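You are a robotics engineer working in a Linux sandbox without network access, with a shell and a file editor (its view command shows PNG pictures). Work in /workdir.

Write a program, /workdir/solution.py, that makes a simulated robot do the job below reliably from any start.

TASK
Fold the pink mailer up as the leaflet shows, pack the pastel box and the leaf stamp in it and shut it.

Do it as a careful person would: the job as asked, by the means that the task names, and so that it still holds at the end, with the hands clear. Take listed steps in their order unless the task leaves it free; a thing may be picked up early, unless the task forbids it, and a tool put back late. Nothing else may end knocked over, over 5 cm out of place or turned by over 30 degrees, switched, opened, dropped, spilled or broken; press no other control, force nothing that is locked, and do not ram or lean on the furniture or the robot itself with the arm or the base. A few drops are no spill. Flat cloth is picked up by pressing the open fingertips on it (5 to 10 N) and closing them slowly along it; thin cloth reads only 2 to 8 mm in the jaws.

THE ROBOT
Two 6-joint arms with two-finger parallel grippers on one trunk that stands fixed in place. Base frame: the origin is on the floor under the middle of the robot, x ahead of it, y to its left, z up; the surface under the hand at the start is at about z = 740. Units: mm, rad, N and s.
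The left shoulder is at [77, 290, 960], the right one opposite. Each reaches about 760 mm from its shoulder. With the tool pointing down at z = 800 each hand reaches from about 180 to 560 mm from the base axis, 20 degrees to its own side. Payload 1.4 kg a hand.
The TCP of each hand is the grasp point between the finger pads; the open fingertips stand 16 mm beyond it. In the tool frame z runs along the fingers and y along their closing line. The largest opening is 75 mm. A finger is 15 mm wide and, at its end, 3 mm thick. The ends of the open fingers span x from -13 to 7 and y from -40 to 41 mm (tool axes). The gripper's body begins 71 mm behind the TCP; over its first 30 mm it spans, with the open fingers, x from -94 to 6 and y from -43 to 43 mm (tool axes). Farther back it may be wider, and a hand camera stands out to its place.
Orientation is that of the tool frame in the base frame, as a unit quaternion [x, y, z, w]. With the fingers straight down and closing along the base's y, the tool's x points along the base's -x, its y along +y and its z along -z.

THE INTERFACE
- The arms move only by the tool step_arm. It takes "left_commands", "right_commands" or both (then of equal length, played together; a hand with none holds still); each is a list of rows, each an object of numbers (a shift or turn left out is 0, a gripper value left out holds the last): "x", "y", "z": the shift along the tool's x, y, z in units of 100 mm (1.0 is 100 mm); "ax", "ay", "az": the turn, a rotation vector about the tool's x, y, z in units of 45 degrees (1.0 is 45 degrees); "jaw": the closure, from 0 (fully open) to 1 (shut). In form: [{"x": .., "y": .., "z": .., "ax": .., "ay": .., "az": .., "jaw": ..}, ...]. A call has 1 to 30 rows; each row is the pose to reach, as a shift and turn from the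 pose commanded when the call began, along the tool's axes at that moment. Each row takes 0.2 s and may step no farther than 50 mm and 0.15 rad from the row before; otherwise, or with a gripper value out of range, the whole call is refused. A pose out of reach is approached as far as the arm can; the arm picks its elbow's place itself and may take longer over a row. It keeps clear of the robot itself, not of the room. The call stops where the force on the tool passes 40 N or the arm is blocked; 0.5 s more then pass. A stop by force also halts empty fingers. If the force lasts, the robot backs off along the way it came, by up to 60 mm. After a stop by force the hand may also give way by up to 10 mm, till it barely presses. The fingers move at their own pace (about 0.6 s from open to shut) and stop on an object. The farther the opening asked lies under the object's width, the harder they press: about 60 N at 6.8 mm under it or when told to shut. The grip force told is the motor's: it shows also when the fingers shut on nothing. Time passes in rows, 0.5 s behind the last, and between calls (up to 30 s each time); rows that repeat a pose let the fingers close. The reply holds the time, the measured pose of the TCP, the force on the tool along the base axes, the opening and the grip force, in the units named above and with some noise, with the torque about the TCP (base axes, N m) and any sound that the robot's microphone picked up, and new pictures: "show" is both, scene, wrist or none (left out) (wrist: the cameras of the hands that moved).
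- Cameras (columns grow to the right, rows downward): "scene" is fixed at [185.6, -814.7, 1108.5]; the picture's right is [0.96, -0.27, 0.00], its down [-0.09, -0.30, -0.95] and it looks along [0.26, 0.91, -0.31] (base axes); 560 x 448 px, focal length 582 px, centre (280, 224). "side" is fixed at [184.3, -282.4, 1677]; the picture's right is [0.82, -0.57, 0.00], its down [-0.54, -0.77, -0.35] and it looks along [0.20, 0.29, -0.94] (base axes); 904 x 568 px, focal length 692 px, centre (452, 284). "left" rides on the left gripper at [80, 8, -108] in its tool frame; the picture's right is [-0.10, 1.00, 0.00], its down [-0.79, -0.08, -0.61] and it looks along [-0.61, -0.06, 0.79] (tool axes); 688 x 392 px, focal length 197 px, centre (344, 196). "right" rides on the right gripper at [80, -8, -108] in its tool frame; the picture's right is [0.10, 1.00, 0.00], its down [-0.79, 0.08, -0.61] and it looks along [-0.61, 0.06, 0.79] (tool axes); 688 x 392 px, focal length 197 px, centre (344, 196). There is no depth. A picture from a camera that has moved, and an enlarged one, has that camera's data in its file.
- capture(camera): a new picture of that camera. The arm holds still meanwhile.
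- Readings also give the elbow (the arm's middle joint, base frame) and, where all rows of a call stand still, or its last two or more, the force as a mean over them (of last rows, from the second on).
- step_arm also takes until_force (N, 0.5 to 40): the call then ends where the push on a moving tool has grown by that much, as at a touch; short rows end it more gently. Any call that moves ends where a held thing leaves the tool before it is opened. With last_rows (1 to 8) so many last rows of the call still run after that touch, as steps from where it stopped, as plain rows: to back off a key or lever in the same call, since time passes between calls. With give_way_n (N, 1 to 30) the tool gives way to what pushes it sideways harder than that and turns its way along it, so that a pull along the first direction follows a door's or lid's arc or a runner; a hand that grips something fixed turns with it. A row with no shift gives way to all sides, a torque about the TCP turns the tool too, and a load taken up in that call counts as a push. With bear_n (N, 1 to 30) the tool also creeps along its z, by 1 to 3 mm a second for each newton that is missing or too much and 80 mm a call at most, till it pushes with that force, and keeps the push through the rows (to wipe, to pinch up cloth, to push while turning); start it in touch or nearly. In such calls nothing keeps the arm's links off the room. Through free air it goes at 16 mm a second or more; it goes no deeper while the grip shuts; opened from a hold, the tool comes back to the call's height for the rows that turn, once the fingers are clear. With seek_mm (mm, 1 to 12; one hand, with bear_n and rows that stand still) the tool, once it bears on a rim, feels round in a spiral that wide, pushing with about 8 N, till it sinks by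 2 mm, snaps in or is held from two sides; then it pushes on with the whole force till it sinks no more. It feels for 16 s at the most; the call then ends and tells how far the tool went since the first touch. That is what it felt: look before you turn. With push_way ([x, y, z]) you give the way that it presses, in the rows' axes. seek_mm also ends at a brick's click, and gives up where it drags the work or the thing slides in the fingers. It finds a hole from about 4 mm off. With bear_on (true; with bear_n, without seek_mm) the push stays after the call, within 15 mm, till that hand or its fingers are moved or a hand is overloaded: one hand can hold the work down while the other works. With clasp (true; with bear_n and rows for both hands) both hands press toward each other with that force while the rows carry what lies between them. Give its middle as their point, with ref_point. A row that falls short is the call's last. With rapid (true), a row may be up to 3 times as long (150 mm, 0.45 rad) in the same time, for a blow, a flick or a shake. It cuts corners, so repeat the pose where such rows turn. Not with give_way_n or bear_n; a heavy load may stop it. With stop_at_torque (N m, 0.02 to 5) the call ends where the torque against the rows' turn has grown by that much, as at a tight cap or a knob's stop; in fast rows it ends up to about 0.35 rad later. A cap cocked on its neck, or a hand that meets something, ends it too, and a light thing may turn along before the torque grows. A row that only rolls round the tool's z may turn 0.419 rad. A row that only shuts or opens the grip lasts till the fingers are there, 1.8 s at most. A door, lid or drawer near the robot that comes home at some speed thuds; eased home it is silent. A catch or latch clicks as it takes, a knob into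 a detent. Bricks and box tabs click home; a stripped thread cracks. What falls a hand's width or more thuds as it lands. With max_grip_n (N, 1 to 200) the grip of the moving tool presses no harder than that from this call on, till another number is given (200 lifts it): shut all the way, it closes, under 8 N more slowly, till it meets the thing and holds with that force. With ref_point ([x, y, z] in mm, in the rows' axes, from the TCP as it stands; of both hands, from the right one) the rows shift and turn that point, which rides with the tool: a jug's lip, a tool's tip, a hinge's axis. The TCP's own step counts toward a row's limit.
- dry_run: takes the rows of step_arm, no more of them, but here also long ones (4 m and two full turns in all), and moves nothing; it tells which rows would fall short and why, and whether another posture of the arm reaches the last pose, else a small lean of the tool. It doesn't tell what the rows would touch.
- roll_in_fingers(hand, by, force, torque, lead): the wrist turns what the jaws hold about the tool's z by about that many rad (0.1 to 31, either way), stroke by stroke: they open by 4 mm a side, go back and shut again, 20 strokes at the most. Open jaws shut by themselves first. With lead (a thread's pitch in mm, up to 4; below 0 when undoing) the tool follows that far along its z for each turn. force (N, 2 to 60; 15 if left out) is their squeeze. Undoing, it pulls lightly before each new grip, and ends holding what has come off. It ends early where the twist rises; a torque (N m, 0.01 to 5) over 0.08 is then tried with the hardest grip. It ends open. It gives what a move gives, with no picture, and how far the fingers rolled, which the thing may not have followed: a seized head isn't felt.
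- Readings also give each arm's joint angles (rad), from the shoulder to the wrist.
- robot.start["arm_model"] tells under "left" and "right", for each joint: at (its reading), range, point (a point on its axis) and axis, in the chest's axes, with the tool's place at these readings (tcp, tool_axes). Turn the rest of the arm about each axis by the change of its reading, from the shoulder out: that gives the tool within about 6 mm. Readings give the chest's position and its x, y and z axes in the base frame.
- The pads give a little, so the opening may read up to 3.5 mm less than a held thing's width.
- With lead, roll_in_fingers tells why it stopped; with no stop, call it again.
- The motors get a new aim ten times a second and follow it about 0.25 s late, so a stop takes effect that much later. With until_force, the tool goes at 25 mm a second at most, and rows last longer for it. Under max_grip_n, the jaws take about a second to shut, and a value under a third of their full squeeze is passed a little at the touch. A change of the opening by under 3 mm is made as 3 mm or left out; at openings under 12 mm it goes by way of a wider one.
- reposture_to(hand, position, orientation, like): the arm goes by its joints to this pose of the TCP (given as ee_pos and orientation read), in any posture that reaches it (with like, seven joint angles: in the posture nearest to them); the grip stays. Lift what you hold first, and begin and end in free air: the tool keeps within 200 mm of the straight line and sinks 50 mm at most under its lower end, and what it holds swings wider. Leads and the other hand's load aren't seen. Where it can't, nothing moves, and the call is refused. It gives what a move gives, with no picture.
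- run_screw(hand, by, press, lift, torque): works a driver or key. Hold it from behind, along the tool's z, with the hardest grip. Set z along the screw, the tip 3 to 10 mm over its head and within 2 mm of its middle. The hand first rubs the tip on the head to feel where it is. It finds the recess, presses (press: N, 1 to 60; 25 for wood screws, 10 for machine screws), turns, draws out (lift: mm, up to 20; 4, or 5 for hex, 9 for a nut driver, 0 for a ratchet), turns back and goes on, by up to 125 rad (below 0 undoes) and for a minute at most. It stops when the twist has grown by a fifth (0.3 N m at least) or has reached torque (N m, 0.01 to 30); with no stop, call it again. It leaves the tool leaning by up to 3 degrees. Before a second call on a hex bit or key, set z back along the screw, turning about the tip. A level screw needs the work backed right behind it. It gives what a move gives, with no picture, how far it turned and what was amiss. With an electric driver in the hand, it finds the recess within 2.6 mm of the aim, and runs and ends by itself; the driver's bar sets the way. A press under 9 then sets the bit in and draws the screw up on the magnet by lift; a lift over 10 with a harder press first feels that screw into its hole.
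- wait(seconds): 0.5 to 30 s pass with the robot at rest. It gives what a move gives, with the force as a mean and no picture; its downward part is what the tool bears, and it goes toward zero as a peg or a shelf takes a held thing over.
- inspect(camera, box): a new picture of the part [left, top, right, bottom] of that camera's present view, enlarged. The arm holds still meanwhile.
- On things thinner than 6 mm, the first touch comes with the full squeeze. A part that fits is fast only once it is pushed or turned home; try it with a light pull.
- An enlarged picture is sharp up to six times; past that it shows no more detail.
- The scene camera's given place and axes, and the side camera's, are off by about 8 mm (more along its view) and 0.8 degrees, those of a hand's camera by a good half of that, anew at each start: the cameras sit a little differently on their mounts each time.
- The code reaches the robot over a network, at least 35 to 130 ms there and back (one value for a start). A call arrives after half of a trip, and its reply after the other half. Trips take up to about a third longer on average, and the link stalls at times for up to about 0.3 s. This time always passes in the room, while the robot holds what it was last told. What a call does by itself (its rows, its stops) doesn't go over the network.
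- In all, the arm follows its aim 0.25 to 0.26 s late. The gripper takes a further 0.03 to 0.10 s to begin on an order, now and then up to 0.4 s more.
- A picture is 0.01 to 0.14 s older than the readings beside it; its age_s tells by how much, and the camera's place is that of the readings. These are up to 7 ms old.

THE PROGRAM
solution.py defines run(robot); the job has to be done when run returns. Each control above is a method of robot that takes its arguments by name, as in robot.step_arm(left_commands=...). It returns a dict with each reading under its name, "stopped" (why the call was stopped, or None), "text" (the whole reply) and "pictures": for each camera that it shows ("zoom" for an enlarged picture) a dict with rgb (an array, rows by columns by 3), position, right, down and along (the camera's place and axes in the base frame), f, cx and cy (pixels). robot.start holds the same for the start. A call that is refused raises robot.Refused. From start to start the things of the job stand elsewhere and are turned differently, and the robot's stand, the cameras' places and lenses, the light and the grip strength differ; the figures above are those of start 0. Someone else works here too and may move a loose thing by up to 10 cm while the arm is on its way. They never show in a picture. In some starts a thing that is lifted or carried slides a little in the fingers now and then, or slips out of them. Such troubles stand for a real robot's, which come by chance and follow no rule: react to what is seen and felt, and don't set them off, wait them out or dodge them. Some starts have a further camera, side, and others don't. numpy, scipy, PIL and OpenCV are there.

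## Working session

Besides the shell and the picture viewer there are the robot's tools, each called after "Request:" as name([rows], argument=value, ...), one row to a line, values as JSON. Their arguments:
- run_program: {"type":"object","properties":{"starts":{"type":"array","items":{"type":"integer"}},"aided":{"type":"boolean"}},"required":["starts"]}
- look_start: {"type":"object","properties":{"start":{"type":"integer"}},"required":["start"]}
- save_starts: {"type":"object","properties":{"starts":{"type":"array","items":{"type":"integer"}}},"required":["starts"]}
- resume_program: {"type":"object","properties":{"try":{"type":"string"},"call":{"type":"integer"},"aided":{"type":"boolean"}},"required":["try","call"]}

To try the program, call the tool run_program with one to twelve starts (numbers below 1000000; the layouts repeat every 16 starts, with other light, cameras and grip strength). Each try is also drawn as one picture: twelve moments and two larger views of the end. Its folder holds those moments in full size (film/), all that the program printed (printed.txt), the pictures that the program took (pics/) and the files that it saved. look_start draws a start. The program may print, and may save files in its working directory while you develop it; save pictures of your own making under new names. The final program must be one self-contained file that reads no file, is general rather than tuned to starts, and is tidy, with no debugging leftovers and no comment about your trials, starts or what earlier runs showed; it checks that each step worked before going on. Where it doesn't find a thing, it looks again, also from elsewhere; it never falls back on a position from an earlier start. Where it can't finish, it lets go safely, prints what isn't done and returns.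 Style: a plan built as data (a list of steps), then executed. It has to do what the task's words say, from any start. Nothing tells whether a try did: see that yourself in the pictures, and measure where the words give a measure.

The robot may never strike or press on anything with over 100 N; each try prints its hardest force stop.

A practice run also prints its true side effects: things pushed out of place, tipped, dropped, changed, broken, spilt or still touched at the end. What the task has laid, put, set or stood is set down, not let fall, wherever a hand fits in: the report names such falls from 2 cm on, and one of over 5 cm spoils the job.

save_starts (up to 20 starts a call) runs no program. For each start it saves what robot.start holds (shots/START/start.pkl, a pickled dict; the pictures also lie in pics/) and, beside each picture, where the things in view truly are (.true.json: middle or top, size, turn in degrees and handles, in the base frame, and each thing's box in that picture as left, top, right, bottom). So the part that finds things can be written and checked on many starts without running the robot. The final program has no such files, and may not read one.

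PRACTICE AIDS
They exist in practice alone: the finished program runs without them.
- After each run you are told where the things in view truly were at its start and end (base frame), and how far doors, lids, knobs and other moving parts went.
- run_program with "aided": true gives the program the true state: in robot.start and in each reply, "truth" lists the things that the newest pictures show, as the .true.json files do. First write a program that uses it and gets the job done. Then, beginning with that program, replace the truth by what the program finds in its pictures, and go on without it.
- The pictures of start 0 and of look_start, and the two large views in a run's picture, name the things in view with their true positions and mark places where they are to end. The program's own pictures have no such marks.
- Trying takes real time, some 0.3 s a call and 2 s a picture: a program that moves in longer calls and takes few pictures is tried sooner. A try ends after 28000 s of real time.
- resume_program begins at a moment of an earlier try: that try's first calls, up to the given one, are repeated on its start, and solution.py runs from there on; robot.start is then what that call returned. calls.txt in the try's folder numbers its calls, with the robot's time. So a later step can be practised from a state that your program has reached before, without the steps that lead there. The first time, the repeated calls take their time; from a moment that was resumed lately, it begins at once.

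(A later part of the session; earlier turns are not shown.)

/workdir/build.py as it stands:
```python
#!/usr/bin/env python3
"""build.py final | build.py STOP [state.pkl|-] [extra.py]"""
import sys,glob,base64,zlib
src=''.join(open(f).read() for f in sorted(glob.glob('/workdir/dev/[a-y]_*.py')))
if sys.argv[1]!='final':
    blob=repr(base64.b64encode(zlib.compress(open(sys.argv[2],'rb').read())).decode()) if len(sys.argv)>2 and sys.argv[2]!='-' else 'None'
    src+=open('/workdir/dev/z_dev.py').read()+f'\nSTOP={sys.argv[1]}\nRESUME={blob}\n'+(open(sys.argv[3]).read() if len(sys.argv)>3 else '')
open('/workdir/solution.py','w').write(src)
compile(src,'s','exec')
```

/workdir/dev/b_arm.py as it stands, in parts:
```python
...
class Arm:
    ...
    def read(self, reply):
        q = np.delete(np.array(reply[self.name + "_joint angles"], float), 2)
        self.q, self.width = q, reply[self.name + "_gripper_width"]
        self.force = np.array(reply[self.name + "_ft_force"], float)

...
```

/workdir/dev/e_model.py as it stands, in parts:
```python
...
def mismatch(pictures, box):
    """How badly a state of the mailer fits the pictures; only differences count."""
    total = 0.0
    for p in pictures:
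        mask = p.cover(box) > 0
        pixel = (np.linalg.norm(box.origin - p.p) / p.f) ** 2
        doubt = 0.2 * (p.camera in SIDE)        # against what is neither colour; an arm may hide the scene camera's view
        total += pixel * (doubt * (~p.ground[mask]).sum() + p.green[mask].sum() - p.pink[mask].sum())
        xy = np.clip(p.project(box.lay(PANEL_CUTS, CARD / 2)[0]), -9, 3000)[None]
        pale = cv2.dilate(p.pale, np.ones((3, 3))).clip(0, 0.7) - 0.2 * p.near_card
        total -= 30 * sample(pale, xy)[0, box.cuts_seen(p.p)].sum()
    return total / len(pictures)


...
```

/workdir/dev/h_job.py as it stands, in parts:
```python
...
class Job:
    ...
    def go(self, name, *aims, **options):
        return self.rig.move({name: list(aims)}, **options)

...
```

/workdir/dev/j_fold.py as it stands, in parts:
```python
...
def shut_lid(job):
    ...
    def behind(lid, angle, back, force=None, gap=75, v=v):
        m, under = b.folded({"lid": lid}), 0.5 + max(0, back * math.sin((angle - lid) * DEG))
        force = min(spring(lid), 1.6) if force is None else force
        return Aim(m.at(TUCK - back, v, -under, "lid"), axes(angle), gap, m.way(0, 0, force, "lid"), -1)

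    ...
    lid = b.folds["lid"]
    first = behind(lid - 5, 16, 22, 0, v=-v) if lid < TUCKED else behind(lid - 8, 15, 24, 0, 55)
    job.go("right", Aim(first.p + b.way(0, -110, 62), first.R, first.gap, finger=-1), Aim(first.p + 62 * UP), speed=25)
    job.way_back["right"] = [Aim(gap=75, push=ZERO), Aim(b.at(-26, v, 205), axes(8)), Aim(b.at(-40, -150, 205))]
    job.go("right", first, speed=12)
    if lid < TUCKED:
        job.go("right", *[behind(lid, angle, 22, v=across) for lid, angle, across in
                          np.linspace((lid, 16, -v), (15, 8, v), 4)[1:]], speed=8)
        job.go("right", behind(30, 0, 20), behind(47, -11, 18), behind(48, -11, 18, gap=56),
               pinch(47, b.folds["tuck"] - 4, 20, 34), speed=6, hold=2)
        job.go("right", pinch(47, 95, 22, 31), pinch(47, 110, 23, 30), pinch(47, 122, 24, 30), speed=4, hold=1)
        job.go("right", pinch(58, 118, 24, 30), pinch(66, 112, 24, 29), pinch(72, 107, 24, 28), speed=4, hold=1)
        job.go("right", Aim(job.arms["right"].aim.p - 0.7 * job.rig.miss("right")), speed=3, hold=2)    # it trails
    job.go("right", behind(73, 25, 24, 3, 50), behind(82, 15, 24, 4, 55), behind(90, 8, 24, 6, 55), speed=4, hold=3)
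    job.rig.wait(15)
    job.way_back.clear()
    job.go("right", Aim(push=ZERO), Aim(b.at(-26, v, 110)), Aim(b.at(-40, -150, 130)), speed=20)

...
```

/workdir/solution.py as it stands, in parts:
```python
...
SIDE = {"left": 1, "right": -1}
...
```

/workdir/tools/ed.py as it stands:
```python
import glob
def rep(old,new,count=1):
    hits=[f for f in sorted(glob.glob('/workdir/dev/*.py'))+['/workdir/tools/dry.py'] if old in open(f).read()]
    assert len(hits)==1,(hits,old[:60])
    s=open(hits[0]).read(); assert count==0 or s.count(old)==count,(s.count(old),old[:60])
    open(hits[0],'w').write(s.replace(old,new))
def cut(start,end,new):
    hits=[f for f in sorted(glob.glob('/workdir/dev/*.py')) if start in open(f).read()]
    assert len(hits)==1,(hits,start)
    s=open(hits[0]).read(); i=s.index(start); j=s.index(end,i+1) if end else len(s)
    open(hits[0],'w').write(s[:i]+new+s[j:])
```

```bash
cd /workdir; cat > /tmp/e.py <<'E'
exec(open('/workdir/tools/ed.py').read())
rep('''        job.go("right", behind(30, 0, 20), behind(47, -11, 18), behind(48, -11, 18, gap=56),
''','''        job.go("right", behind(30, 4, 20), behind(53, -4, 16), behind(53, -4, 16, gap=58),
''')
E
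python3 /tmp/e.py; for x in 415 428 440; do echo x $x; python3 tools/dry.py 16 "[$x]" 2>&1 | cut -c1-200 | grep shut_lid; done; sed -n 25,233p dev/i_carry.py
```

```text
x 415
x 428
x 440
16 shut_lid:30 force=-37 r(440,15,-5)
def room_needed(job, spare=0):
    """The cells that the mailer and the hands that fold it will pass over."""
    if job.box.folds["back"] > 70:
        shapes = [rectangle(230, 270)] + [STRIPS_ROOM] * (len(job.latched) < 2)
        return footprint([(shape, job.box.pose) for shape in shapes], spare)
    stops = [job.box.pose] + workplaces(job)[:-1]
    poses = [a + t * (b - a) for a, b in zip(stops, stops[1:]) for t in np.linspace(0, 1, 8)]
    return footprint([(OUTLINE, pose) for pose in poses] + [(STRIPS_ROOM, stops[-1])], 10 + spare)


def grip_axes(turn, tilt):
    """Tool axes that close across a thing's width, with the flared side tilted up."""
    return attitude(turn) @ ry(-tilt * DEG)


def grip_point(thing):
    return thing.foot + (thing.height - 8) * UP


def hand_gap(points, p, R):
    """About how far the open hand stays from the nearest of some points."""
    local = (points - p) @ R
    x, y, z = local.T
    flare = np.interp(-z, (0, 30, 48, 62, 125), (5, 32, 54, 94, 94))
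    half = np.interp(-z, (0, 30, 48, 62, 125), (40, 47, 54, 59, 45))
    return min(np.max([-flare - x, x - 6, np.abs(y) - half, z], 0).min(),
               (np.linalg.norm(local[:, None] - BULGES[-2:, :3], axis=-1) - (30, 58)).min())


def grip_turns(name, thing):
    return [a for a in (thing.pose[2] % 180 + k * 180 for k in (-1, 0)) if -150 < a * SIDE[name] < 65]


def best_grip(job, thing, goal, tilts, like=None):
    """The hand, and its axes at the thing and at its goal, that leave the joints the most room
    and stay clear of the mailer. A grip `like` the one that a hand is set for is preferred."""
    card = job.box.lay(PANEL_EDGES, CARD / 2)[0]

    def ease(name, a, b, tilt):
        poses = [(grip_point(thing) + t * (goal.foot - thing.foot), grip_axes(a + t * (b - a), tilt))
                 for t in (0, 0.5, 1)]
        room = min(job.arms[name].room(p + rise * UP, R) for p, R in poses[::2] for rise in (0, 80))
        gap = min(hand_gap(card, p + rise * UP, R) for p, R in poses for rise in (8, 50))
        return (min(room, 0.3) + 0.02 * min(gap, 12) - 0.003 * abs(tilt - 10) - 0.0003 * abs(a - b)
                + 0.0005 * SIDE[name] * thing.pose[1] + 0.2 * alike((name, poses[0][1]), like))
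    name, a, b, tilt = max(((name, a, b, tilt) for name in SIDE for a in grip_turns(name, thing)
                            for b in grip_turns(name, goal) for tilt in tilts), key=lambda grip: ease(*grip))
    return name, grip_axes(a, tilt), grip_axes(b, tilt)


def alike(grip, other):
    return other is not None and grip[0] == other[0] and np.linalg.norm(rotvec(grip[1].T @ other[1])) < 0.6


def search_for(job, what):
    """Look for a thing all over the table."""
    for x, y, height, roll in SEARCH:
        job.rig.move({n: Aim(vec(x, s * y, TABLE + height), attitude(s * roll)) for n, s in SIDE.items()}, speed=40)
        thing = find_thing(what, [job.picture(camera) for camera in (*SIDE, *["scene"] * bool(job.scene))])
        if thing and (np.abs(job.box.local(thing.foot)[:2]) > (70, 105)).any():
            job.park()
            return thing
    raise Trouble(f"the {what} is not in sight")


def hover_over(job, what, goal_for, tilts):
    """Bring a hand over a thing and see just where it lies. Gives the thing, its goal and the grip."""
    for _ in range(4):
        last = job.things[what] or search_for(job, what)
        name, R, _ = best_grip(job, last, goal_for(last), tilts)
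        job.go(name, Aim(job.arms[name].aim.p + 15 * UP, R, 75), Aim(grip_point(last) + 125 * UP),
               Aim(grip_point(last) + 60 * UP))
        picture = job.picture(name)
        thing = job.things[what] = find_thing(what, [picture], last.foot, 110)
        if thing and np.linalg.norm(thing.foot - last.foot) < 20:
            job.faces[what], goal = top_view(picture, thing), goal_for(thing)
            grip = best_grip(job, thing, goal, tilts, (name, R))
            if alike(grip, (name, R)):
                return thing, goal, grip
        job.park(name)
    raise Trouble(f"the {what} is not to be made out")


def carry(job, thing, goal, grip, via):
    """Take a thing up, carry its foot through the given points, and set it down at its goal."""
    name, R_from, R_to = grip
    arm, start, end = job.arms[name], grip_point(thing), grip_point(goal)
    job.go(name, Aim(start + 25 * UP, R_from))
    job.rig.settle(name)
    job.go(name, Aim(start, gap=thing.width + 13), speed=8)
    if job.rig.miss(name)[2] > 5:
        raise Trouble(f"a finger came down on the {thing.name}")
    job.set_down.discard(thing.name)
    job.go(name, Aim(gap=thing.width, shut=True), hold=6, max_grip_n=25)
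    path = [Aim(start + 10 * UP, R_from)] + [Aim(p + start - thing.foot, R_to) for p in via]
    for k, aim in enumerate(path + [Aim(end + 4 * UP)]):
        if k == len(path):
            job.rig.settle(name)
            held = find_by_print(job.picture(name), Thing(thing.name, goal.pose, via[-1][2]), job.faces[thing.name])
            if held and np.linalg.norm(held.foot - via[-1]) > 22:
                raise Trouble(f"the {thing.name} has slid in the fingers")
        job.way_back[name] = path[:k][::-1] + [Aim(start, R_from)]
        job.go(name, aim, speed=22 if 0 < k < len(path) else 10)
        if abs(arm.width - thing.width) > 6:
            raise Trouble(f"the {thing.name} is not in the fingers")
    if job.rig.miss(name)[2] > 12:
        raise Trouble(f"something is in the way of the {thing.name}")
    job.go(name, Aim(end, push=-2 * UP), speed=4, hold=1)
    job.way_back.clear()
    job.set_down.add(thing.name)
    job.go(name, Aim(gap=thing.width + 5, shut=False), Aim(), Aim(push=ZERO), Aim(end + 20 * UP),
           speed=8, max_grip_n=200)
    job.go(name, Aim(path[-1].p + 20 * UP, gap=20), speed=15)
    job.things[thing.name] = goal


def parking_place(job, thing):
    """The nearest free and handy place outside the room that the folding needs."""
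    others = [(t.outline, t.pose) for t in job.things.values() if t and t.name != thing.name]
    taken = room_needed(job, 8) | footprint(others, 20) | ~job.table
    places = []
    for turn, size in ((0, (thing.length + 24, 95)), (90, (95, thing.length + 24))):
        blocked = cv2.dilate(np.uint8(taken), np.ones(np.int32(np.divide(size, MAP_STEP)) // 2 * 2 + 1))
        for p in (MAP_CORNER + MAP_STEP * np.argwhere(blocked == 0)):
            stretch = np.linalg.norm(np.abs(p) - (60, 300))
            if p[0] > 270 and p[1] * thing.pose[1] > 0 and stretch < 520:
                places.append((np.linalg.norm(p - thing.pose[:2]) + 4 * max(stretch - 440, 0) + 0.2 * turn, *p, turn))
    arm = job.arms["left" if thing.pose[1] > 0 else "right"]
    for _, *pose in sorted(places):
        goal = Thing(thing.name, pose)
        if arm.room(grip_point(goal), grip_axes(-arm.side * pose[2], PACKING_TILTS[-1])) > 0.08:
            return goal
    raise Trouble(f"there is no place for the {thing.name} to wait")


def badly_placed(job, thing, spare=0):
    """Whether a thing lies in the way of the folding, or where no hand can take it for packing."""
    room = max(job.arms[name].room(grip_point(thing), grip_axes(turn, tilt))
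               for name in SIDE for turn in grip_turns(name, thing) for tilt in PACKING_TILTS)
    in_the_way = (room_needed(job, spare) & footprint([(thing.outline, thing.pose)])).any()
    return thing.z == TABLE and (in_the_way or room < 0.02 + spare / 200)


def make_room(job):
    """See where the things to be packed lie, and move those that are badly placed."""
    def goal_for(thing):
        return parking_place(job, thing) if badly_placed(job, thing, spare=4) else thing
    for what in SIZES:
        if not job.things[what] or badly_placed(job, job.things[what]):
            for _ in range(3):
                thing, goal, grip = hover_over(job, what, goal_for, ANY_TILT)
                if goal is thing:
                    break
                carry(job, thing, goal, grip, [goal.foot + 10 * UP])
            job.park()


def has_room(job):
    return all(thing and not badly_placed(job, thing) for thing in job.things.values())


def packing_place(box, what, beside=0):
    """The things are stacked in the middle of the mailer, the larger one first."""
    under = sum(size[2] for size in list(SIZES.values())[:list(SIZES).index(what)])
    return Thing(what, (*box.at(0, beside, 0)[:2], box.pose[2] + 90), TABLE + CARD + under)


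def pack(job, what):
    """While one hand holds the mailer, the other brings a thing over its front corner, in between
    the wings, and sets it down. One that lies badly in there is only set right."""
    b, thing, goal = job.box, job.things[what], packing_place(job.box, what)

    def beside(thing):
        if badly_placed(job, thing):
            job.things[what] = thing
            raise Trouble(f"the {what} has to be moved to a better place first")
        return Thing(what, (*b.at(-45, math.copysign(200, b.local(thing.foot)[1]), 0)[:2], goal.pose[2]))
    inside = thing and thing.z > TABLE
    if inside:
        grip = best_grip(job, thing, goal, PACKING_TILTS)
    else:
        thing, stop, grip = hover_over(job, what, beside, PACKING_TILTS)
    name, s = grip[0], SIDE[grip[0]]
    doorway = [Aim(b.at(-45, s * 150, 125)), Aim(b.at(-45, 0, 115))]
    hold_rim(job, OTHER[name])
    if inside:
        job.go(name, Aim(R=grip[2], gap=thing.width + 13), *doorway, Aim(grip_point(thing) + 80 * UP))
        via = [thing.foot + 15 * UP, b.at(0, s * 8, 65)]
    else:
        rise = stop if abs(b.local(thing.foot)[1]) > 130 else thing
        via = [rise.foot + 12 * UP, rise.foot + 80 * UP, b.at(-40, s * 15, 80), b.at(0, s * 8, 78)]
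    carry(job, thing, packing_place(b, what, s * 8), grip, via)
    job.go(name, *doorway[::-1])


def packed(job, what):
    """Look into the mailer: does the thing lie there, clear of where the wings and the tuck go?"""
    b, last = job.box, job.things[what]
    if what not in job.faces:
        return False
    job.go("left", Aim(b.at(-40, 190, 140), b.turned(-90, 0, -15), 20), Aim(b.at(-30, 0, 115)))
    thing = find_by_print(job.picture("left"), packing_place(b, what), job.faces[what])
    job.go("left", Aim(b.at(-40, 170, 135)))
    job.park()
    job.things[what] = thing or (last if last and last.z == TABLE else None)
    if not thing:
        return False
    u, v, _ = b.local(thing.edges()[0]).T
    return what in job.set_down and u.min() > -44 and u.max() < 54 and np.abs(v).max() < 71
```

```bash
cd /workdir; ./build.py 16 runs/089_start165/st_507_k16.pkl
```

```text
(no output)
```

Request:
resume_program(try="089_start165", call=507, aided=true)

```text
start 165: the program ran to its end; ended at 1333 s after 23 calls; force stops 0; side effects: none; picture: runs/091_start165/film.png
truly, at the start (base frame, mm): pink mailer middle [475.0, 0.0, 741.0], turned -54.0 degrees; pastel box middle [535.0, 397.0, 749.0], turned -69.0 degrees; pink mailer inside top [478.0, 2.0, 743.0], turned -54.0 degrees; leaf stamp middle [515.0, -195.0, 749.0], turned -39.0 degrees; yellow t-shirt middle [572.0, -473.0, 762.0], its own corners (two of the hem, then the upper outer ends) [[521.0, -480.0, 745.0], [540.0, -471.0, 742.0], [610.0, -530.0, 741.0], [488.0, -395.0, 741.0]], the middle of its top edge [620.0, -429.0, 742.0], 22% lying open
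truly, at the end (base frame, mm): pink mailer middle [404.0, -5.0, 741.0], turned -91.0 degrees; pastel box middle [405.0, 4.0, 752.0], turned -91.0 degrees; pink mailer inside top [408.0, -5.0, 743.0], turned -91.0 degrees; leaf stamp middle [402.0, -16.0, 770.0], turned 89.0 degrees; pink mailer left wall top middle [405.0, 80.0, 802.0], turned to 94.2 degrees (shut 90.0, open 0.0); pink mailer right wall top middle [403.0, -90.0, 802.0], turned to 93.3 degrees (shut 90.0, open 0.0); pink mailer left outer wall middle [405.0, 83.0, 772.0], turned to 89.6 degrees (shut 90.0, open 0.0); pink mailer right outer wall middle [403.0, -94.0, 772.0], turned to 89.6 degrees (shut 90.0, open 0.0); pink mailer left inner wall middle [405.0, 76.0, 772.0], turned to 85.1 degrees (shut 90.0, open 0.0); pink mailer right inner wall middle [403.0, -87.0, 772.0], turned to 86.1 degrees (shut 90.0, open 0.0); pink mailer right lid wing middle [405.0, -80.0, 778.0], turned to 94.4 degrees (shut 90.0, open 0.0); pink mailer left lid wing middle [406.0, 68.0, 778.0], turned to 99.2 degrees (shut 90.0, open 0.0); pink mailer lid middle [404.0, -5.0, 800.0], turned to 91.5 degrees (shut 90.0, open 0.0); pink mailer front wall middle [352.0, -5.0, 772.0], turned to 89.3 degrees (shut 90.0, open 0.0); pink mailer tuck flap middle [355.0, -5.0, 771.0], turned to 88.1 degrees (shut 90.0, open 0.0); pink mailer back wall middle [455.0, -6.0, 772.0], turned to 91.1 degrees (shut 90.0, open 0.0)
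truly, parts that move: pink mailer left wall top turns from 90 (shut) to 0 (open) degrees: 94.2 at the start, 94.2 to 94.2 on the way, 94.2 at the end; pink mailer right wall top turns from 90 (shut) to 0 (open) degrees: 94 at the start, 93.3 to 94 on the way, 93.3 at the end; pink mailer left lid wing turns from 90 (shut) to 0 (open) degrees: 99.3 at the start, 99.2 to 99.3 on the way, 99.2 at the end; pink mailer right lid wing turns from 90 (shut) to 0 (open) degrees: 94.5 at the start, 94.4 to 94.5 on the way, 94.4 at the end; pink mailer left outer wall turns from 90 (shut) to 0 (open) degrees: 89.6 at the start, 89.6 to 90.4 on the way, 89.6 at the end; pink mailer right outer wall turns from 90 (shut) to 0 (open) degrees: 89.6 at the start, 89.6 to 89.6 on the way, 89.6 at the end; pink mailer left inner wall turns from 90 (shut) to 0 (open) degrees: 85.2 at the start, 85.1 to 85.2 on the way, 85.1 at the end; pink mailer right inner wall turns from 90 (shut) to 0 (open) degrees: 85.3 at the start, 85.3 to 86.1 on the way, 86.1 at the end
```

```bash
cd /workdir; cut -c1-150 runs/091_start165/log.txt | grep -v "hold_rim\|let_go"
```

```text
[507]1s STEP 16 shut the lid
[510]   shut_lid 24  | R 100,-35,185 m -2,0,-1 f 0,0,0 w75.0
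[511]   shut_lid 26 T=69 | R 101,-35,126 m -1,0,2 f 1,0,-1 w75.0
[512]   shut_lid 28 L=15 T=66 | R 30,28,133 m -4,-7,-5 f -1,1,0 w75.0
[513]   shut_lid 30 L=48 | R -11,34,117 m -7,-1,-1 f 0,0,-2 w48.0
[514]   shut_lid 32 L=52 T=113 | R -6,32,114 m -5,-4,-2 f 4,1,-3 w30.0
[515]   shut_lid 33 L=69 | R -16,33,91 m 4,-2,3 f 3,1,-4 w33.0
[516]   shut_lid 34  | R -17,33,90 m 6,-4,5 f 2,1,-3 w33.0
[517]   shut_lid 35 L=91 T=88 | R -24,32,61 m 0,-3,-4 f -1,0,-6 w54.0
[519]   shut_lid 38  | R -39,-150,130 m 1,0,0 f 0,0,0 w54.0
[525] LOOK 415,1,0 err [10.7  6.1  1.4] L=92-2 T=88-0 lt=94-18 li=85+9 rbe=89-4 3s
[526]   is_shut 5  | L -27,151,70 m -2,1,0 f 0,-1,0 | R -25,-148,68 m 0,2,-2 f 0,-2,1
[530] END ok 63s
[530] FINAL M404,-5,-1,0 P405,4,752,89,0 L402,-16,770,89,0 li=85 lt=94 lo=90 lbe=89 rfe=89 lfe=89 lw=99 F=89 rt=93 ri=86 ro=90 B=91 L=92 T=88 rbe=89 r
```

```bash
cd /workdir; mkdir -p old/v092; cp dev/*.py old/v092/; ./build.py final; awk 'length>120{print FILENAME": "FNR}' solution.py; cp solution.py old/final_092.py; wc solution.py
```

```text
solution.py: 878
  2026  13672 102905 solution.py
```

```bash
cd /workdir; sed -n 876,880p solution.py; cat > /tmp/e.py <<'E'
exec(open('/workdir/tools/ed.py').read())
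rep('''        doubt = 0.2 * (p.camera in SIDE)        # against what is neither colour; an arm may hide the scene camera's view
''','''        doubt = 0.2 * (p.camera in SIDE)    # for what is neither colour; an arm may block the scene camera
''')
E
python3 /tmp/e.py; cp dev/*.py old/v092/; ./build.py final; awk 'length>120{print FILENAME": "FNR}' solution.py; cp solution.py old/final_092.py; python3 -c "import solution"
```

```text
        mask = p.cover(box) > 0
        pixel = (np.linalg.norm(box.origin - p.p) / p.f) ** 2
        doubt = 0.2 * (p.camera in SIDE)        # against what is neither colour; an arm may hide the scene camera's view
        total += pixel * (doubt * (~p.ground[mask]).sum() + p.green[mask].sum() - p.pink[mask].sum())
        xy = np.clip(p.project(box.lay(PANEL_CUTS, CARD / 2)[0]), -9, 3000)[None]
```

Request:
run_program(starts=[216,217,218,219,220,221,222,223,224,225,228,229])

```text
start 216: the program ran to its end; ended at 1243 s after 523 calls; force stops 0; side effects: none; picture: runs/092_start216/film.png
truly, at the start (base frame, mm): pink mailer middle [404.0, -44.0, 741.0], turned -95.0 degrees; pastel box middle [470.0, 231.0, 749.0], turned 173.0 degrees; pink mailer inside top [408.0, -45.0, 743.0], turned -95.0 degrees; leaf stamp middle [451.0, -342.0, 749.0], turned 173.0 degrees; yellow t-shirt middle [472.0, -623.0, 762.0], its own corners (two of the hem, then the upper outer ends) [[421.0, -630.0, 745.0], [440.0, -621.0, 742.0], [510.0, -680.0, 741.0], [388.0, -545.0, 741.0]], the middle of its top edge [520.0, -579.0, 742.0], 22% lying open; pink mailer right inner wall middle [389.0, -229.0, 741.0], turned to -0.0 degrees (shut 90.0, open 0.0); pink mailer left inner wall middle [419.0, 141.0, 741.0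], turned to -0.0 degrees (shut 90.0, open 0.0); pink mailer right wall top middle [392.0, -197.0, 741.0], turned to -0.0 degrees (shut 90.0, open 0.0); pink mailer left wall top middle [417.0, 108.0, 741.0], turned to -0.0 degrees (shut 90.0, open 0.0)
truly, at the end (base frame, mm): pink mailer middle [362.0, 0.0, 741.0], turned -89.0 degrees; pastel box middle [361.0, 10.0, 752.0], turned 92.0 degrees; pink mailer inside top [366.0, 0.0, 743.0], turned -89.0 degrees; leaf stamp middle [357.0, -11.0, 770.0], turned -89.0 degrees; pink mailer left wall top middle [360.0, 85.0, 802.0], turned to 94.1 degrees (shut 90.0, open 0.0); pink mailer right wall top middle [364.0, -85.0, 802.0], turned to 93.5 degrees (shut 90.0, open 0.0); pink mailer left outer wall middle [360.0, 89.0, 772.0], turned to 89.6 degrees (shut 90.0, open 0.0); pink mailer left front ear middle [331.0, 84.0, 771.0], turned to 89.4 degrees (shut 90.0, open 0.0); pink mailer right outer wall middle [364.0, -88.0, 772.0], turned to 89.6 degrees (shut 90.0, open 0.0); pink mailer right front ear middle [335.0, -86.0, 771.0], turned to 89.4 degrees (shut 90.0, open 0.0); pink mailer left inner wall middle [360.0, 81.0, 772.0], turned to 85.2 degrees (shut 90.0, open 0.0); pink mailer left lid wing middle [362.0, 76.0, 778.0], turned to 93.8 degrees (shut 90.0, open 0.0); pink mailer right inner wall middle [364.0, -81.0, 772.0], turned to 85.8 degrees (shut 90.0, open 0.0); pink mailer right lid wing middle [365.0, -76.0, 778.0], turned to 91.9 degrees (shut 90.0, open 0.0); pink mailer left back ear middle [388.0, 86.0, 770.0], turned to 89.5 degrees (shut 90.0, open 0.0); pink mailer right back ear middle [393.0, -84.0, 770.0], turned to 89.5 degrees (shut 90.0, open 0.0)
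truly, parts that move: pink mailer right inner wall turns from 90 (shut) to 0 (open) degrees: -0 at the start, -0 to 110.6 on the way, 85.8 at the end; pink mailer left inner wall turns from 90 (shut) to 0 (open) degrees: -0 at the start, -0 to 107.9 on the way, 85.2 at the end; pink mailer right wall top turns from 90 (shut) to 0 (open) degrees: -0 at the start, -0 to 99.3 on the way, 93.5 at the end; pink mailer left wall top turns from 90 (shut) to 0 (open) degrees: -0 at the start, -0 to 98.4 on the way, 94.1 at the end; pink mailer right front ear turns from 90 (shut) to 0 (open) degrees: -0 at the start, -27.8 to 157.1 on the way, 89.4 at the end; pink mailer right outer wall turns from 90 (shut) to 0 (open) degrees: -0 at the start, -0.2 to 90.4 on the way, 89.6 at the end; pink mailer right back ear turns from 90 (shut) to 0 (open) degrees: 0 at the start, -29 to 154.4 on the way, 89.5 at the end; pink mailer left front ear turns from 90 (shut) to 0 (open) degrees: -0 at the start, -27.8 to 159.2 on the way, 89.4 at the end
The mailer is folded, packed and shut.

start 217: the program ran to its end; ended at 1188 s after 486 calls; force stops 0; side effects: none; picture: runs/092_start217/film.png
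truly, at the start (base frame, mm): pink mailer middle [373.0, 29.0, 741.0], turned -110.0 degrees; pastel box middle [479.0, 321.0, 749.0], turned -139.0 degrees; pink mailer inside top [377.0, 28.0, 743.0], turned -110.0 degrees; leaf stamp middle [497.0, -303.0, 749.0], turned 50.0 degrees; yellow t-shirt middle [472.0, -523.0, 762.0], its own corners (two of the hem, then the upper outer ends) [[421.0, -530.0, 745.0], [440.0, -521.0, 742.0], [510.0, -580.0, 741.0], [388.0, -445.0, 741.0]], the middle of its top edge [520.0, -479.0, 742.0], 22% lying open; pink mailer right inner wall middle [308.0, -145.0, 741.0], turned to -0.0 degrees (shut 90.0, open 0.0); pink mailer right wall top middle [320.0, -114.0, 741.0], turned to -0.0 degrees (shut 90.0, open 0.0); pink mailer left inner wall middle [438.0, 203.0, 741.0], turned to -0.0 degrees (shut 90.0, open 0.0); pink mailer left front ear middle [335.0, 158.0, 741.0], turned to -0.0 degrees (shut 90.0, open 0.0); pink mailer right outer wall middle [332.0, -83.0, 741.0], turned to -0.0 degrees (shut 90.0, open 0.0); pink mailer right back ear middle [411.0, -100.0, 741.0], turned to 0.0 degrees (shut 90.0, open 0.0)
truly, at the end (base frame, mm): pink mailer middle [357.0, 11.0, 741.0], turned -87.0 degrees; pastel box middle [356.0, 19.0, 752.0], turned 93.0 degrees; pink mailer inside top [361.0, 11.0, 743.0], turned -87.0 degrees; leaf stamp middle [356.0, 0.0, 770.0], turned 94.0 degrees; pink mailer left wall top middle [352.0, 96.0, 802.0], turned to 94.1 degrees (shut 90.0, open 0.0); pink mailer right wall top middle [362.0, -74.0, 802.0], turned to 93.7 degrees (shut 90.0, open 0.0); pink mailer left outer wall middle [352.0, 100.0, 772.0], turned to 89.6 degrees (shut 90.0, open 0.0); pink mailer left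 front ear middle [323.0, 95.0, 771.0], turned to 89.4 degrees (shut 90.0, open 0.0); pink mailer right outer wall middle [362.0, -77.0, 772.0], turned to 89.6 degrees (shut 90.0, open 0.0); pink mailer right front ear middle [333.0, -75.0, 771.0], turned to 89.4 degrees (shut 90.0, open 0.0); pink mailer left inner wall middle [353.0, 92.0, 772.0], turned to 85.2 degrees (shut 90.0, open 0.0); pink mailer left lid wing middle [354.0, 86.0, 778.0], turned to 95.6 degrees (shut 90.0, open 0.0); pink mailer right inner wall middle [362.0, -70.0, 772.0], turned to 85.6 degrees (shut 90.0, open 0.0); pink mailer right lid wing middle [363.0, -63.0, 778.0], turned to 95.7 degrees (shut 90.0, open 0.0); pink mailer left back ear middle [381.0, 98.0, 770.0], turned to 89.5 degrees (shut 90.0, open 0.0); pink mailer right back ear middle [390.0, -72.0, 770.0], turned to 89.5 degrees (shut 90.0, open 0.0)
truly, parts that move: pink mailer right inner wall turns from 90 (shut) to 0 (open) degrees: -0 at the start, -0 to 105.9 on the way, 85.6 at the end; pink mailer right wall top turns from 90 (shut) to 0 (open) degrees: -0 at the start, -0 to 99.4 on the way, 93.7 at the end; pink mailer left inner wall turns from 90 (shut) to 0 (open) degrees: -0 at the start, -0.1 to 110.7 on the way, 85.2 at the end; pink mailer left front ear turns from 90 (shut) to 0 (open) degrees: -0 at the start, -27.8 to 159.2 on the way, 89.4 at the end; pink mailer right outer wall turns from 90 (shut) to 0 (open) degrees: -0 at the start, -0.2 to 90.4 on the way, 89.6 at the end; pink mailer right back ear turns from 90 (shut) to 0 (open) degrees: 0 at the start, -27.9 to 155.4 on the way, 89.5 at the end; pink mailer left wall top turns from 90 (shut) to 0 (open) degrees: -0 at the start, -0 to 99.3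 on the way, 94.1 at the end; pink mailer left outer wall turns from 90 (shut) to 0 (open) degrees: -0 at the start, -0.2 to 90.4 on the way, 89.6 at the end
The mailer is folded, packed and shut.

start 218: the program ran to its end; ended at 1294 s after 539 calls; force stops 0; side effects: none; picture: runs/092_start218/film.png
truly, at the start (base frame, mm): pink mailer middle [381.0, -99.0, 741.0], turned -71.0 degrees; pastel box middle [464.0, 224.0, 749.0], turned 102.0 degrees; pink mailer inside top [385.0, -97.0, 743.0], turned -71.0 degrees; leaf stamp middle [415.0, -385.0, 749.0], turned 61.0 degrees; yellow t-shirt middle [472.0, -623.0, 762.0], its own corners (two of the hem, then the upper outer ends) [[421.0, -630.0, 745.0], [440.0, -621.0, 742.0], [510.0, -680.0, 741.0], [388.0, -545.0, 741.0]], the middle of its top edge [520.0, -579.0, 742.0], 22% lying open; pink mailer right front ear middle [339.0, -227.0, 741.0], turned to -0.0 degrees (shut 90.0, open 0.0); pink mailer left inner wall middle [321.0, 77.0, 741.0], turned to -0.0 degrees (shut 90.0, open 0.0); pink mailer right inner wall middle [441.0, -275.0, 741.0], turned to -0.0 degrees (shut 90.0, open 0.0); pink mailer right wall top middle [430.0, -243.0, 741.0], turned to -0.0 degrees (shut 90.0, open 0.0); pink mailer left wall top middle [331.0, 46.0, 741.0], turned to -0.0 degrees (shut 90.0, open 0.0); pink mailer right outer wall middle [419.0, -211.0, 741.0], turned to -0.0 degrees (shut 90.0, open 0.0)
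truly, at the end (base frame, mm): pink mailer middle [367.0, 2.0, 741.0], turned -87.0 degrees; pastel box middle [363.0, 10.0, 752.0], turned 93.0 degrees; pink mailer inside top [371.0, 2.0, 743.0], turned -87.0 degrees; leaf stamp middle [365.0, -8.0, 770.0], turned 92.0 degrees; pink mailer left wall top middle [362.0, 87.0, 802.0], turned to 94.1 degrees (shut 90.0, open 0.0); pink mailer right wall top middle [371.0, -83.0, 802.0], turned to 93.7 degrees (shut 90.0, open 0.0); pink mailer right front ear middle [342.0, -85.0, 771.0], turned to 89.4 degrees (shut 90.0, open 0.0); pink mailer right outer wall middle [372.0, -86.0, 772.0], turned to 89.6 degrees (shut 90.0, open 0.0); pink mailer left outer wall middle [362.0, 90.0, 772.0], turned to 89.6 degrees (shut 90.0, open 0.0); pink mailer left front ear middle [333.0, 85.0, 771.0], turned to 89.4 degrees (shut 90.0, open 0.0); pink mailer right inner wall middle [371.0, -79.0, 772.0], turned to 85.6 degrees (shut 90.0, open 0.0); pink mailer left inner wall middle [362.0, 83.0, 772.0], turned to 85.2 degrees (shut 90.0, open 0.0); pink mailer right lid wing middle [372.0, -74.0, 778.0], turned to 92.8 degrees (shut 90.0, open 0.0); pink mailer left lid wing middle [364.0, 77.0, 778.0], turned to 94.9 degrees (shut 90.0, open 0.0); pink mailer left back ear middle [390.0, 89.0, 770.0], turned to 89.5 degrees (shut 90.0, open 0.0); pink mailer right back ear middle [400.0, -81.0, 770.0], turned to 89.5 degrees (shut 90.0, open 0.0)
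truly, parts that move: pink mailer right front ear turns from 90 (shut) to 0 (open) degrees: -0 at the start, -27.8 to 154.1 on the way, 89.4 at the end; pink mailer left inner wall turns from 90 (shut) to 0 (open) degrees: -0 at the start, -0.1 to 104.3 on the way, 85.2 at the end; pink mailer right inner wall turns from 90 (shut) to 0 (open) degrees: -0 at the start, -0.1 to 110.3 on the way, 85.6 at the end; pink mailer right wall top turns from 90 (shut) to 0 (open) degrees: -0 at the start, -0 to 99.4 on the way, 93.7 at the end; pink mailer left wall top turns from 90 (shut) to 0 (open) degrees: -0 at the start, -0 to 99.1 on the way, 94.1 at the end; pink mailer right outer wall turns from 90 (shut) to 0 (open) degrees: -0 at the start, -0.2 to 90.4 on the way, 89.6 at the end; pink mailer front wall turns from 90 (shut) to 0 (open) degrees: 0 at the start, 0 to 148.6 on the way, 89.3 at the end; pink mailer right back ear turns from 90 (shut) to 0 (open) degrees: 0 at the start, -28 to 156.9 on the way, 89.5 at the end
The mailer is folded, packed and shut.

start 219: the program ran to its end; ended at 1236 s after 511 calls; force stops 0; side effects: none; picture: runs/092_start219/film.png
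truly, at the start (base frame, mm): pink mailer middle [477.0, -16.0, 741.0], turned -58.0 degrees; pastel box middle [500.0, 221.0, 749.0], turned 154.0 degrees; pink mailer inside top [480.0, -14.0, 743.0], turned -58.0 degrees; leaf stamp middle [511.0, -395.0, 749.0], turned -20.0 degrees; pink mailer front wall middle [407.0, -60.0, 741.0], turned to 0.0 degrees (shut 90.0, open 0.0); pink mailer right front ear middle [465.0, -150.0, 741.0], turned to -0.0 degrees (shut 90.0, open 0.0); pink mailer left front ear middle [351.0, 32.0, 741.0], turned to -0.0 degrees (shut 90.0, open 0.0); pink mailer right outer wall middle [540.0, -117.0, 741.0], turned to -0.0 degrees (shut 90.0, open 0.0); pink mailer right wall top middle [558.0, -146.0, 741.0], turned to -0.0 degrees (shut 90.0, open 0.0); pink mailer left outer wall middle [413.0, 85.0, 741.0], turned to -0.0 degrees (shut 90.0, open 0.0); pink mailer right inner wall middle [575.0, -174.0, 741.0], turned to -0.0 degrees (shut 90.0, open 0.0); pink mailer left inner wall middle [378.0, 141.0, 741.0], turned to -0.0 degrees (shut 90.0, open 0.0); pink mailer left wall top middle [395.0, 113.0, 741.0], turned to -0.0 degrees (shut 90.0, open 0.0); pink mailer back wall middle [546.0, 27.0, 741.0], turned to -0.0 degrees (shut 90.0, open 0.0); pink mailer right back ear middle [602.0, -65.0, 741.0], turned to 0.0 degrees (shut 90.0, open 0.0); pink mailer left back ear middle [488.0, 118.0, 741.0], turned to 0.0 degrees (shut 90.0, open 0.0)
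truly, at the end (base frame, mm): pink mailer middle [367.0, 5.0, 741.0], turned -88.0 degrees; pastel box middle [366.0, 13.0, 752.0], turned 93.0 degrees; pink mailer inside top [371.0, 6.0, 743.0], turned -88.0 degrees; leaf stamp middle [362.0, -7.0, 770.0], turned 93.0 degrees; pink mailer left wall top middle [364.0, 91.0, 802.0], turned to 94.1 degrees (shut 90.0, open 0.0); pink mailer right wall top middle [370.0, -80.0, 802.0], turned to 93.7 degrees (shut 90.0, open 0.0); pink mailer left outer wall middle [363.0, 94.0, 772.0], turned to 89.6 degrees (shut 90.0, open 0.0); pink mailer left front ear middle [334.0, 89.0, 771.0], turned to 89.4 degrees (shut 90.0, open 0.0); pink mailer right outer wall middle [370.0, -83.0, 772.0], turned to 89.6 degrees (shut 90.0, open 0.0); pink mailer right front ear middle [341.0, -81.0, 771.0], turned to 89.4 degrees (shut 90.0, open 0.0); pink mailer left inner wall middle [364.0, 87.0, 772.0], turned to 85.3 degrees (shut 90.0, open 0.0); pink mailer left lid wing middle [365.0, 81.0, 778.0], turned to 94.8 degrees (shut 90.0, open 0.0); pink mailer right inner wall middle [370.0, -76.0, 772.0], turned to 85.6 degrees (shut 90.0, open 0.0); pink mailer right lid wing middle [371.0, -70.0, 778.0], turned to 94.0 degrees (shut 90.0, open 0.0); pink mailer left back ear middle [392.0, 92.0, 770.0], turned to 89.5 degrees (shut 90.0, open 0.0); pink mailer right back ear middle [399.0, -79.0, 770.0], turned to 89.5 degrees (shut 90.0, open 0.0)
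truly, parts that move: pink mailer front wall turns from 90 (shut) to 0 (open) degrees: 0 at the start, 0 to 148.5 on the way, 89.2 at the end; pink mailer right front ear turns from 90 (shut) to 0 (open) degrees: -0 at the start, -27.8 to 155 on the way, 89.4 at the end; pink mailer left front ear turns from 90 (shut) to 0 (open) degrees: -0 at the start, -27.8 to 158.9 on the way, 89.4 at the end; pink mailer right outer wall turns from 90 (shut) to 0 (open) degrees: -0 at the start, -0.2 to 90.4 on the way, 89.6 at the end; pink mailer right wall top turns from 90 (shut) to 0 (open) degrees: -0 at the start, -0 to 99.2 on the way, 93.7 at the end; pink mailer left outer wall turns from 90 (shut) to 0 (open) degrees: -0 at the start, -0.2 to 90.4 on the way, 89.6 at the end; pink mailer right inner wall turns from 90 (shut) to 0 (open) degrees: -0 at the start, -0 to 109.4 on the way, 85.6 at the end; pink mailer left inner wall turns from 90 (shut) to 0 (open) degrees: -0 at the start, -0 to 109.9 on the way, 85.3 at the end
The mailer is folded, packed and shut.

start 220: the program ran to its end; ended at 390 s after 215 calls; force stops 0; side effects: swap box front is still touched; picture: runs/092_start220/film.png
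truly, at the start (base frame, mm): pink mailer middle [442.0, 13.0, 741.0], turned -60.0 degrees; pastel box middle [514.0, 311.0, 749.0], turned -84.0 degrees; pink mailer inside top [445.0, 15.0, 743.0], turned -60.0 degrees; leaf stamp middle [540.0, -353.0, 749.0], turned 123.0 degrees; yellow t-shirt middle [522.0, -573.0, 762.0], its own corners (two of the hem, then the upper outer ends) [[471.0, -580.0, 745.0], [490.0, -571.0, 742.0], [560.0, -630.0, 741.0], [438.0, -495.0, 741.0]], the middle of its top edge [570.0, -529.0, 742.0], 22% lying open; pink mailer left inner wall middle [348.0, 173.0, 741.0], turned to -0.0 degrees (shut 90.0, open 0.0); pink mailer left wall top middle [365.0, 145.0, 741.0], turned to -0.0 degrees (shut 90.0, open 0.0); pink mailer right front ear middle [426.0, -121.0, 741.0], turned to -0.0 degrees (shut 90.0, open 0.0)
truly, at the end (base frame, mm): pink mailer middle [446.0, 240.0, 830.0], turned -4.0 degrees; pastel box middle [514.0, 311.0, 749.0], turned -85.0 degrees; pink mailer inside top [446.0, 244.0, 829.0], turned -4.0 degrees; leaf stamp middle [540.0, -353.0, 749.0], turned 123.0 degrees; pink mailer left front ear middle [340.0, 214.0, 889.0], turned to 0.1 degrees (shut 90.0, open 0.0); pink mailer front wall middle [447.0, 206.0, 882.0], turned to 85.4 degrees (shut 90.0, open 0.0); pink mailer left outer wall middle [327.0, 248.0, 839.0], turned to -0.1 degrees (shut 90.0, open 0.0); pink mailer left wall top middle [294.0, 250.0, 842.0], turned to 0.1 degrees (shut 90.0, open 0.0); pink mailer left inner wall middle [261.0, 253.0, 844.0], turned to -0.0 degrees (shut 90.0, open 0.0); pink mailer left back ear middle [341.0, 319.0, 801.0], turned to 0.3 degrees (shut 90.0, open 0.0); pink mailer back wall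 middle [448.0, 313.0, 792.0], turned to 3.2 degrees (shut 90.0, open 0.0); pink mailer right front ear middle [554.0, 198.0, 872.0], turned to 0.1 degrees (shut 90.0, open 0.0); pink mailer right outer wall middle [564.0, 231.0, 820.0], turned to -0.1 degrees (shut 90.0, open 0.0); pink mailer right back ear middle [555.0, 304.0, 784.0], turned to 0.2 degrees (shut 90.0, open 0.0); pink mailer right wall top middle [598.0, 229.0, 818.0], turned to 0.1 degrees (shut 90.0, open 0.0); pink mailer left lid wing middle [352.0, 393.0, 768.0], turned to 0.1 degrees (shut 90.0, open 0.0)
truly, parts that move: pink mailer left inner wall turns from 90 (shut) to 0 (open) degrees: -0 at the start, -0 to -0 on the way, -0 at the end; pink mailer left wall top turns from 90 (shut) to 0 (open) degrees: -0 at the start, -0 to 0.2 on the way, 0.1 at the end; pink mailer right front ear turns from 90 (shut) to 0 (open) degrees: -0 at the start, -0 to 0.1 on the way, 0.1 at the end; pink mailer left outer wall turns from 90 (shut) to 0 (open) degrees: -0 at the start, -0.1 to 0.6 on the way, -0.1 at the end; pink mailer left back ear turns from 90 (shut) to 0 (open) degrees: 0 at the start, 0 to 0.3 on the way, 0.3 at the end; pink mailer left front ear turns from 90 (shut) to 0 (open) degrees: -0 at the start, -0 to 0.1 on the way, 0.1 at the end; pink mailer left lid wing turns from 90 (shut) to 0 (open) degrees: 0 at the start, 0 to 0.1 on the way, 0.1 at the end; pink mailer right inner wall turns from 90 (shut) to 0 (open) degrees: -0 at the start, -0 to -0 on the way, -0 at the end
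raise the front wall: stopped in row 10 (left hand): the held thing left the tool; the commanded pose is now the measured one
Stopped: the mailer is not to be made out. Not done: raise the front wall; raise the back wall; set the back wall upright; set the front wall upright; fold the right ears in; fold the left ears in; square the front and back walls; roll the left side wall over its ears; roll the right side wall over its ears; fold the left wing; fold the right wing; fold the tuck flap; pack the pastel box; pack the leaf stamp; shut the lid.

start 221: the program ran to its end; ended at 1347 s after 557 calls; force stops 1, the hardest at 40 N; side effects: none; picture: runs/092_start221/film.png
truly, at the start (base frame, mm): pink mailer middle [480.0, 21.0, 741.0], turned -127.0 degrees; pastel box middle [537.0, 380.0, 749.0], turned -165.0 degrees; pink mailer inside top [483.0, 18.0, 743.0], turned -127.0 degrees; leaf stamp middle [479.0, -209.0, 749.0], turned -104.0 degrees; yellow t-shirt middle [522.0, -473.0, 762.0], its own corners (two of the hem, then the upper outer ends) [[471.0, -480.0, 745.0], [490.0, -471.0, 742.0], [560.0, -530.0, 741.0], [438.0, -395.0, 741.0]], the middle of its top edge [570.0, -429.0, 742.0], 22% lying open; pink mailer right inner wall middle [367.0, -127.0, 741.0], turned to -0.0 degrees (shut 90.0, open 0.0); pink mailer right wall top middle [387.0, -101.0, 741.0], turned to -0.0 degrees (shut 90.0, open 0.0)
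truly, at the end (base frame, mm): pink mailer middle [357.0, 1.0, 741.0], turned -88.0 degrees; pastel box middle [356.0, 9.0, 752.0], turned 93.0 degrees; pink mailer inside top [360.0, 1.0, 743.0], turned -88.0 degrees; leaf stamp middle [355.0, -11.0, 770.0], turned -88.0 degrees; pink mailer left wall top middle [354.0, 86.0, 802.0], turned to 94.0 degrees (shut 90.0, open 0.0); pink mailer right wall top middle [359.0, -85.0, 802.0], turned to 93.6 degrees (shut 90.0, open 0.0); pink mailer left outer wall middle [353.0, 89.0, 772.0], turned to 89.6 degrees (shut 90.0, open 0.0); pink mailer left front ear middle [324.0, 85.0, 771.0], turned to 89.4 degrees (shut 90.0, open 0.0); pink mailer right outer wall middle [360.0, -88.0, 772.0], turned to 89.6 degrees (shut 90.0, open 0.0); pink mailer right front ear middle [330.0, -86.0, 771.0], turned to 89.4 degrees (shut 90.0, open 0.0); pink mailer left inner wall middle [354.0, 82.0, 772.0], turned to 85.3 degrees (shut 90.0, open 0.0); pink mailer left lid wing middle [355.0, 76.0, 778.0], turned to 92.8 degrees (shut 90.0, open 0.0); pink mailer right inner wall middle [359.0, -81.0, 772.0], turned to 85.8 degrees (shut 90.0, open 0.0); pink mailer right lid wing middle [360.0, -74.0, 778.0], turned to 94.9 degrees (shut 90.0, open 0.0); pink mailer left back ear middle [382.0, 87.0, 770.0], turned to 89.5 degrees (shut 90.0, open 0.0); pink mailer right back ear middle [388.0, -84.0, 770.0], turned to 89.5 degrees (shut 90.0, open 0.0)
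truly, parts that move: pink mailer right inner wall turns from 90 (shut) to 0 (open) degrees: -0 at the start, -0.1 to 109.9 on the way, 85.8 at the end; pink mailer right wall top turns from 90 (shut) to 0 (open) degrees: -0 at the start, -0 to 99.4 on the way, 93.6 at the end; pink mailer left front ear turns from 90 (shut) to 0 (open) degrees: -0 at the start, -29.3 to 157.5 on the way, 89.4 at the end; pink mailer right outer wall turns from 90 (shut) to 0 (open) degrees: -0 at the start, -0.2 to 90.4 on the way, 89.6 at the end; pink mailer right back ear turns from 90 (shut) to 0 (open) degrees: 0 at the start, -26.9 to 155.6 on the way, 89.5 at the end; pink mailer front wall turns from 90 (shut) to 0 (open) degrees: 0 at the start, 0 to 149 on the way, 89.2 at the end; pink mailer right lid wing turns from 90 (shut) to 0 (open) degrees: 0 at the start, -0.3 to 168.3 on the way, 94.9 at the end; pink mailer right front ear turns from 90 (shut) to 0 (open) degrees: -0 at the start, -29.3 to 160.1 on the way, 89.4 at the end
pack the pastel box: a finger came down on the pastel box
The mailer is folded, packed and shut.

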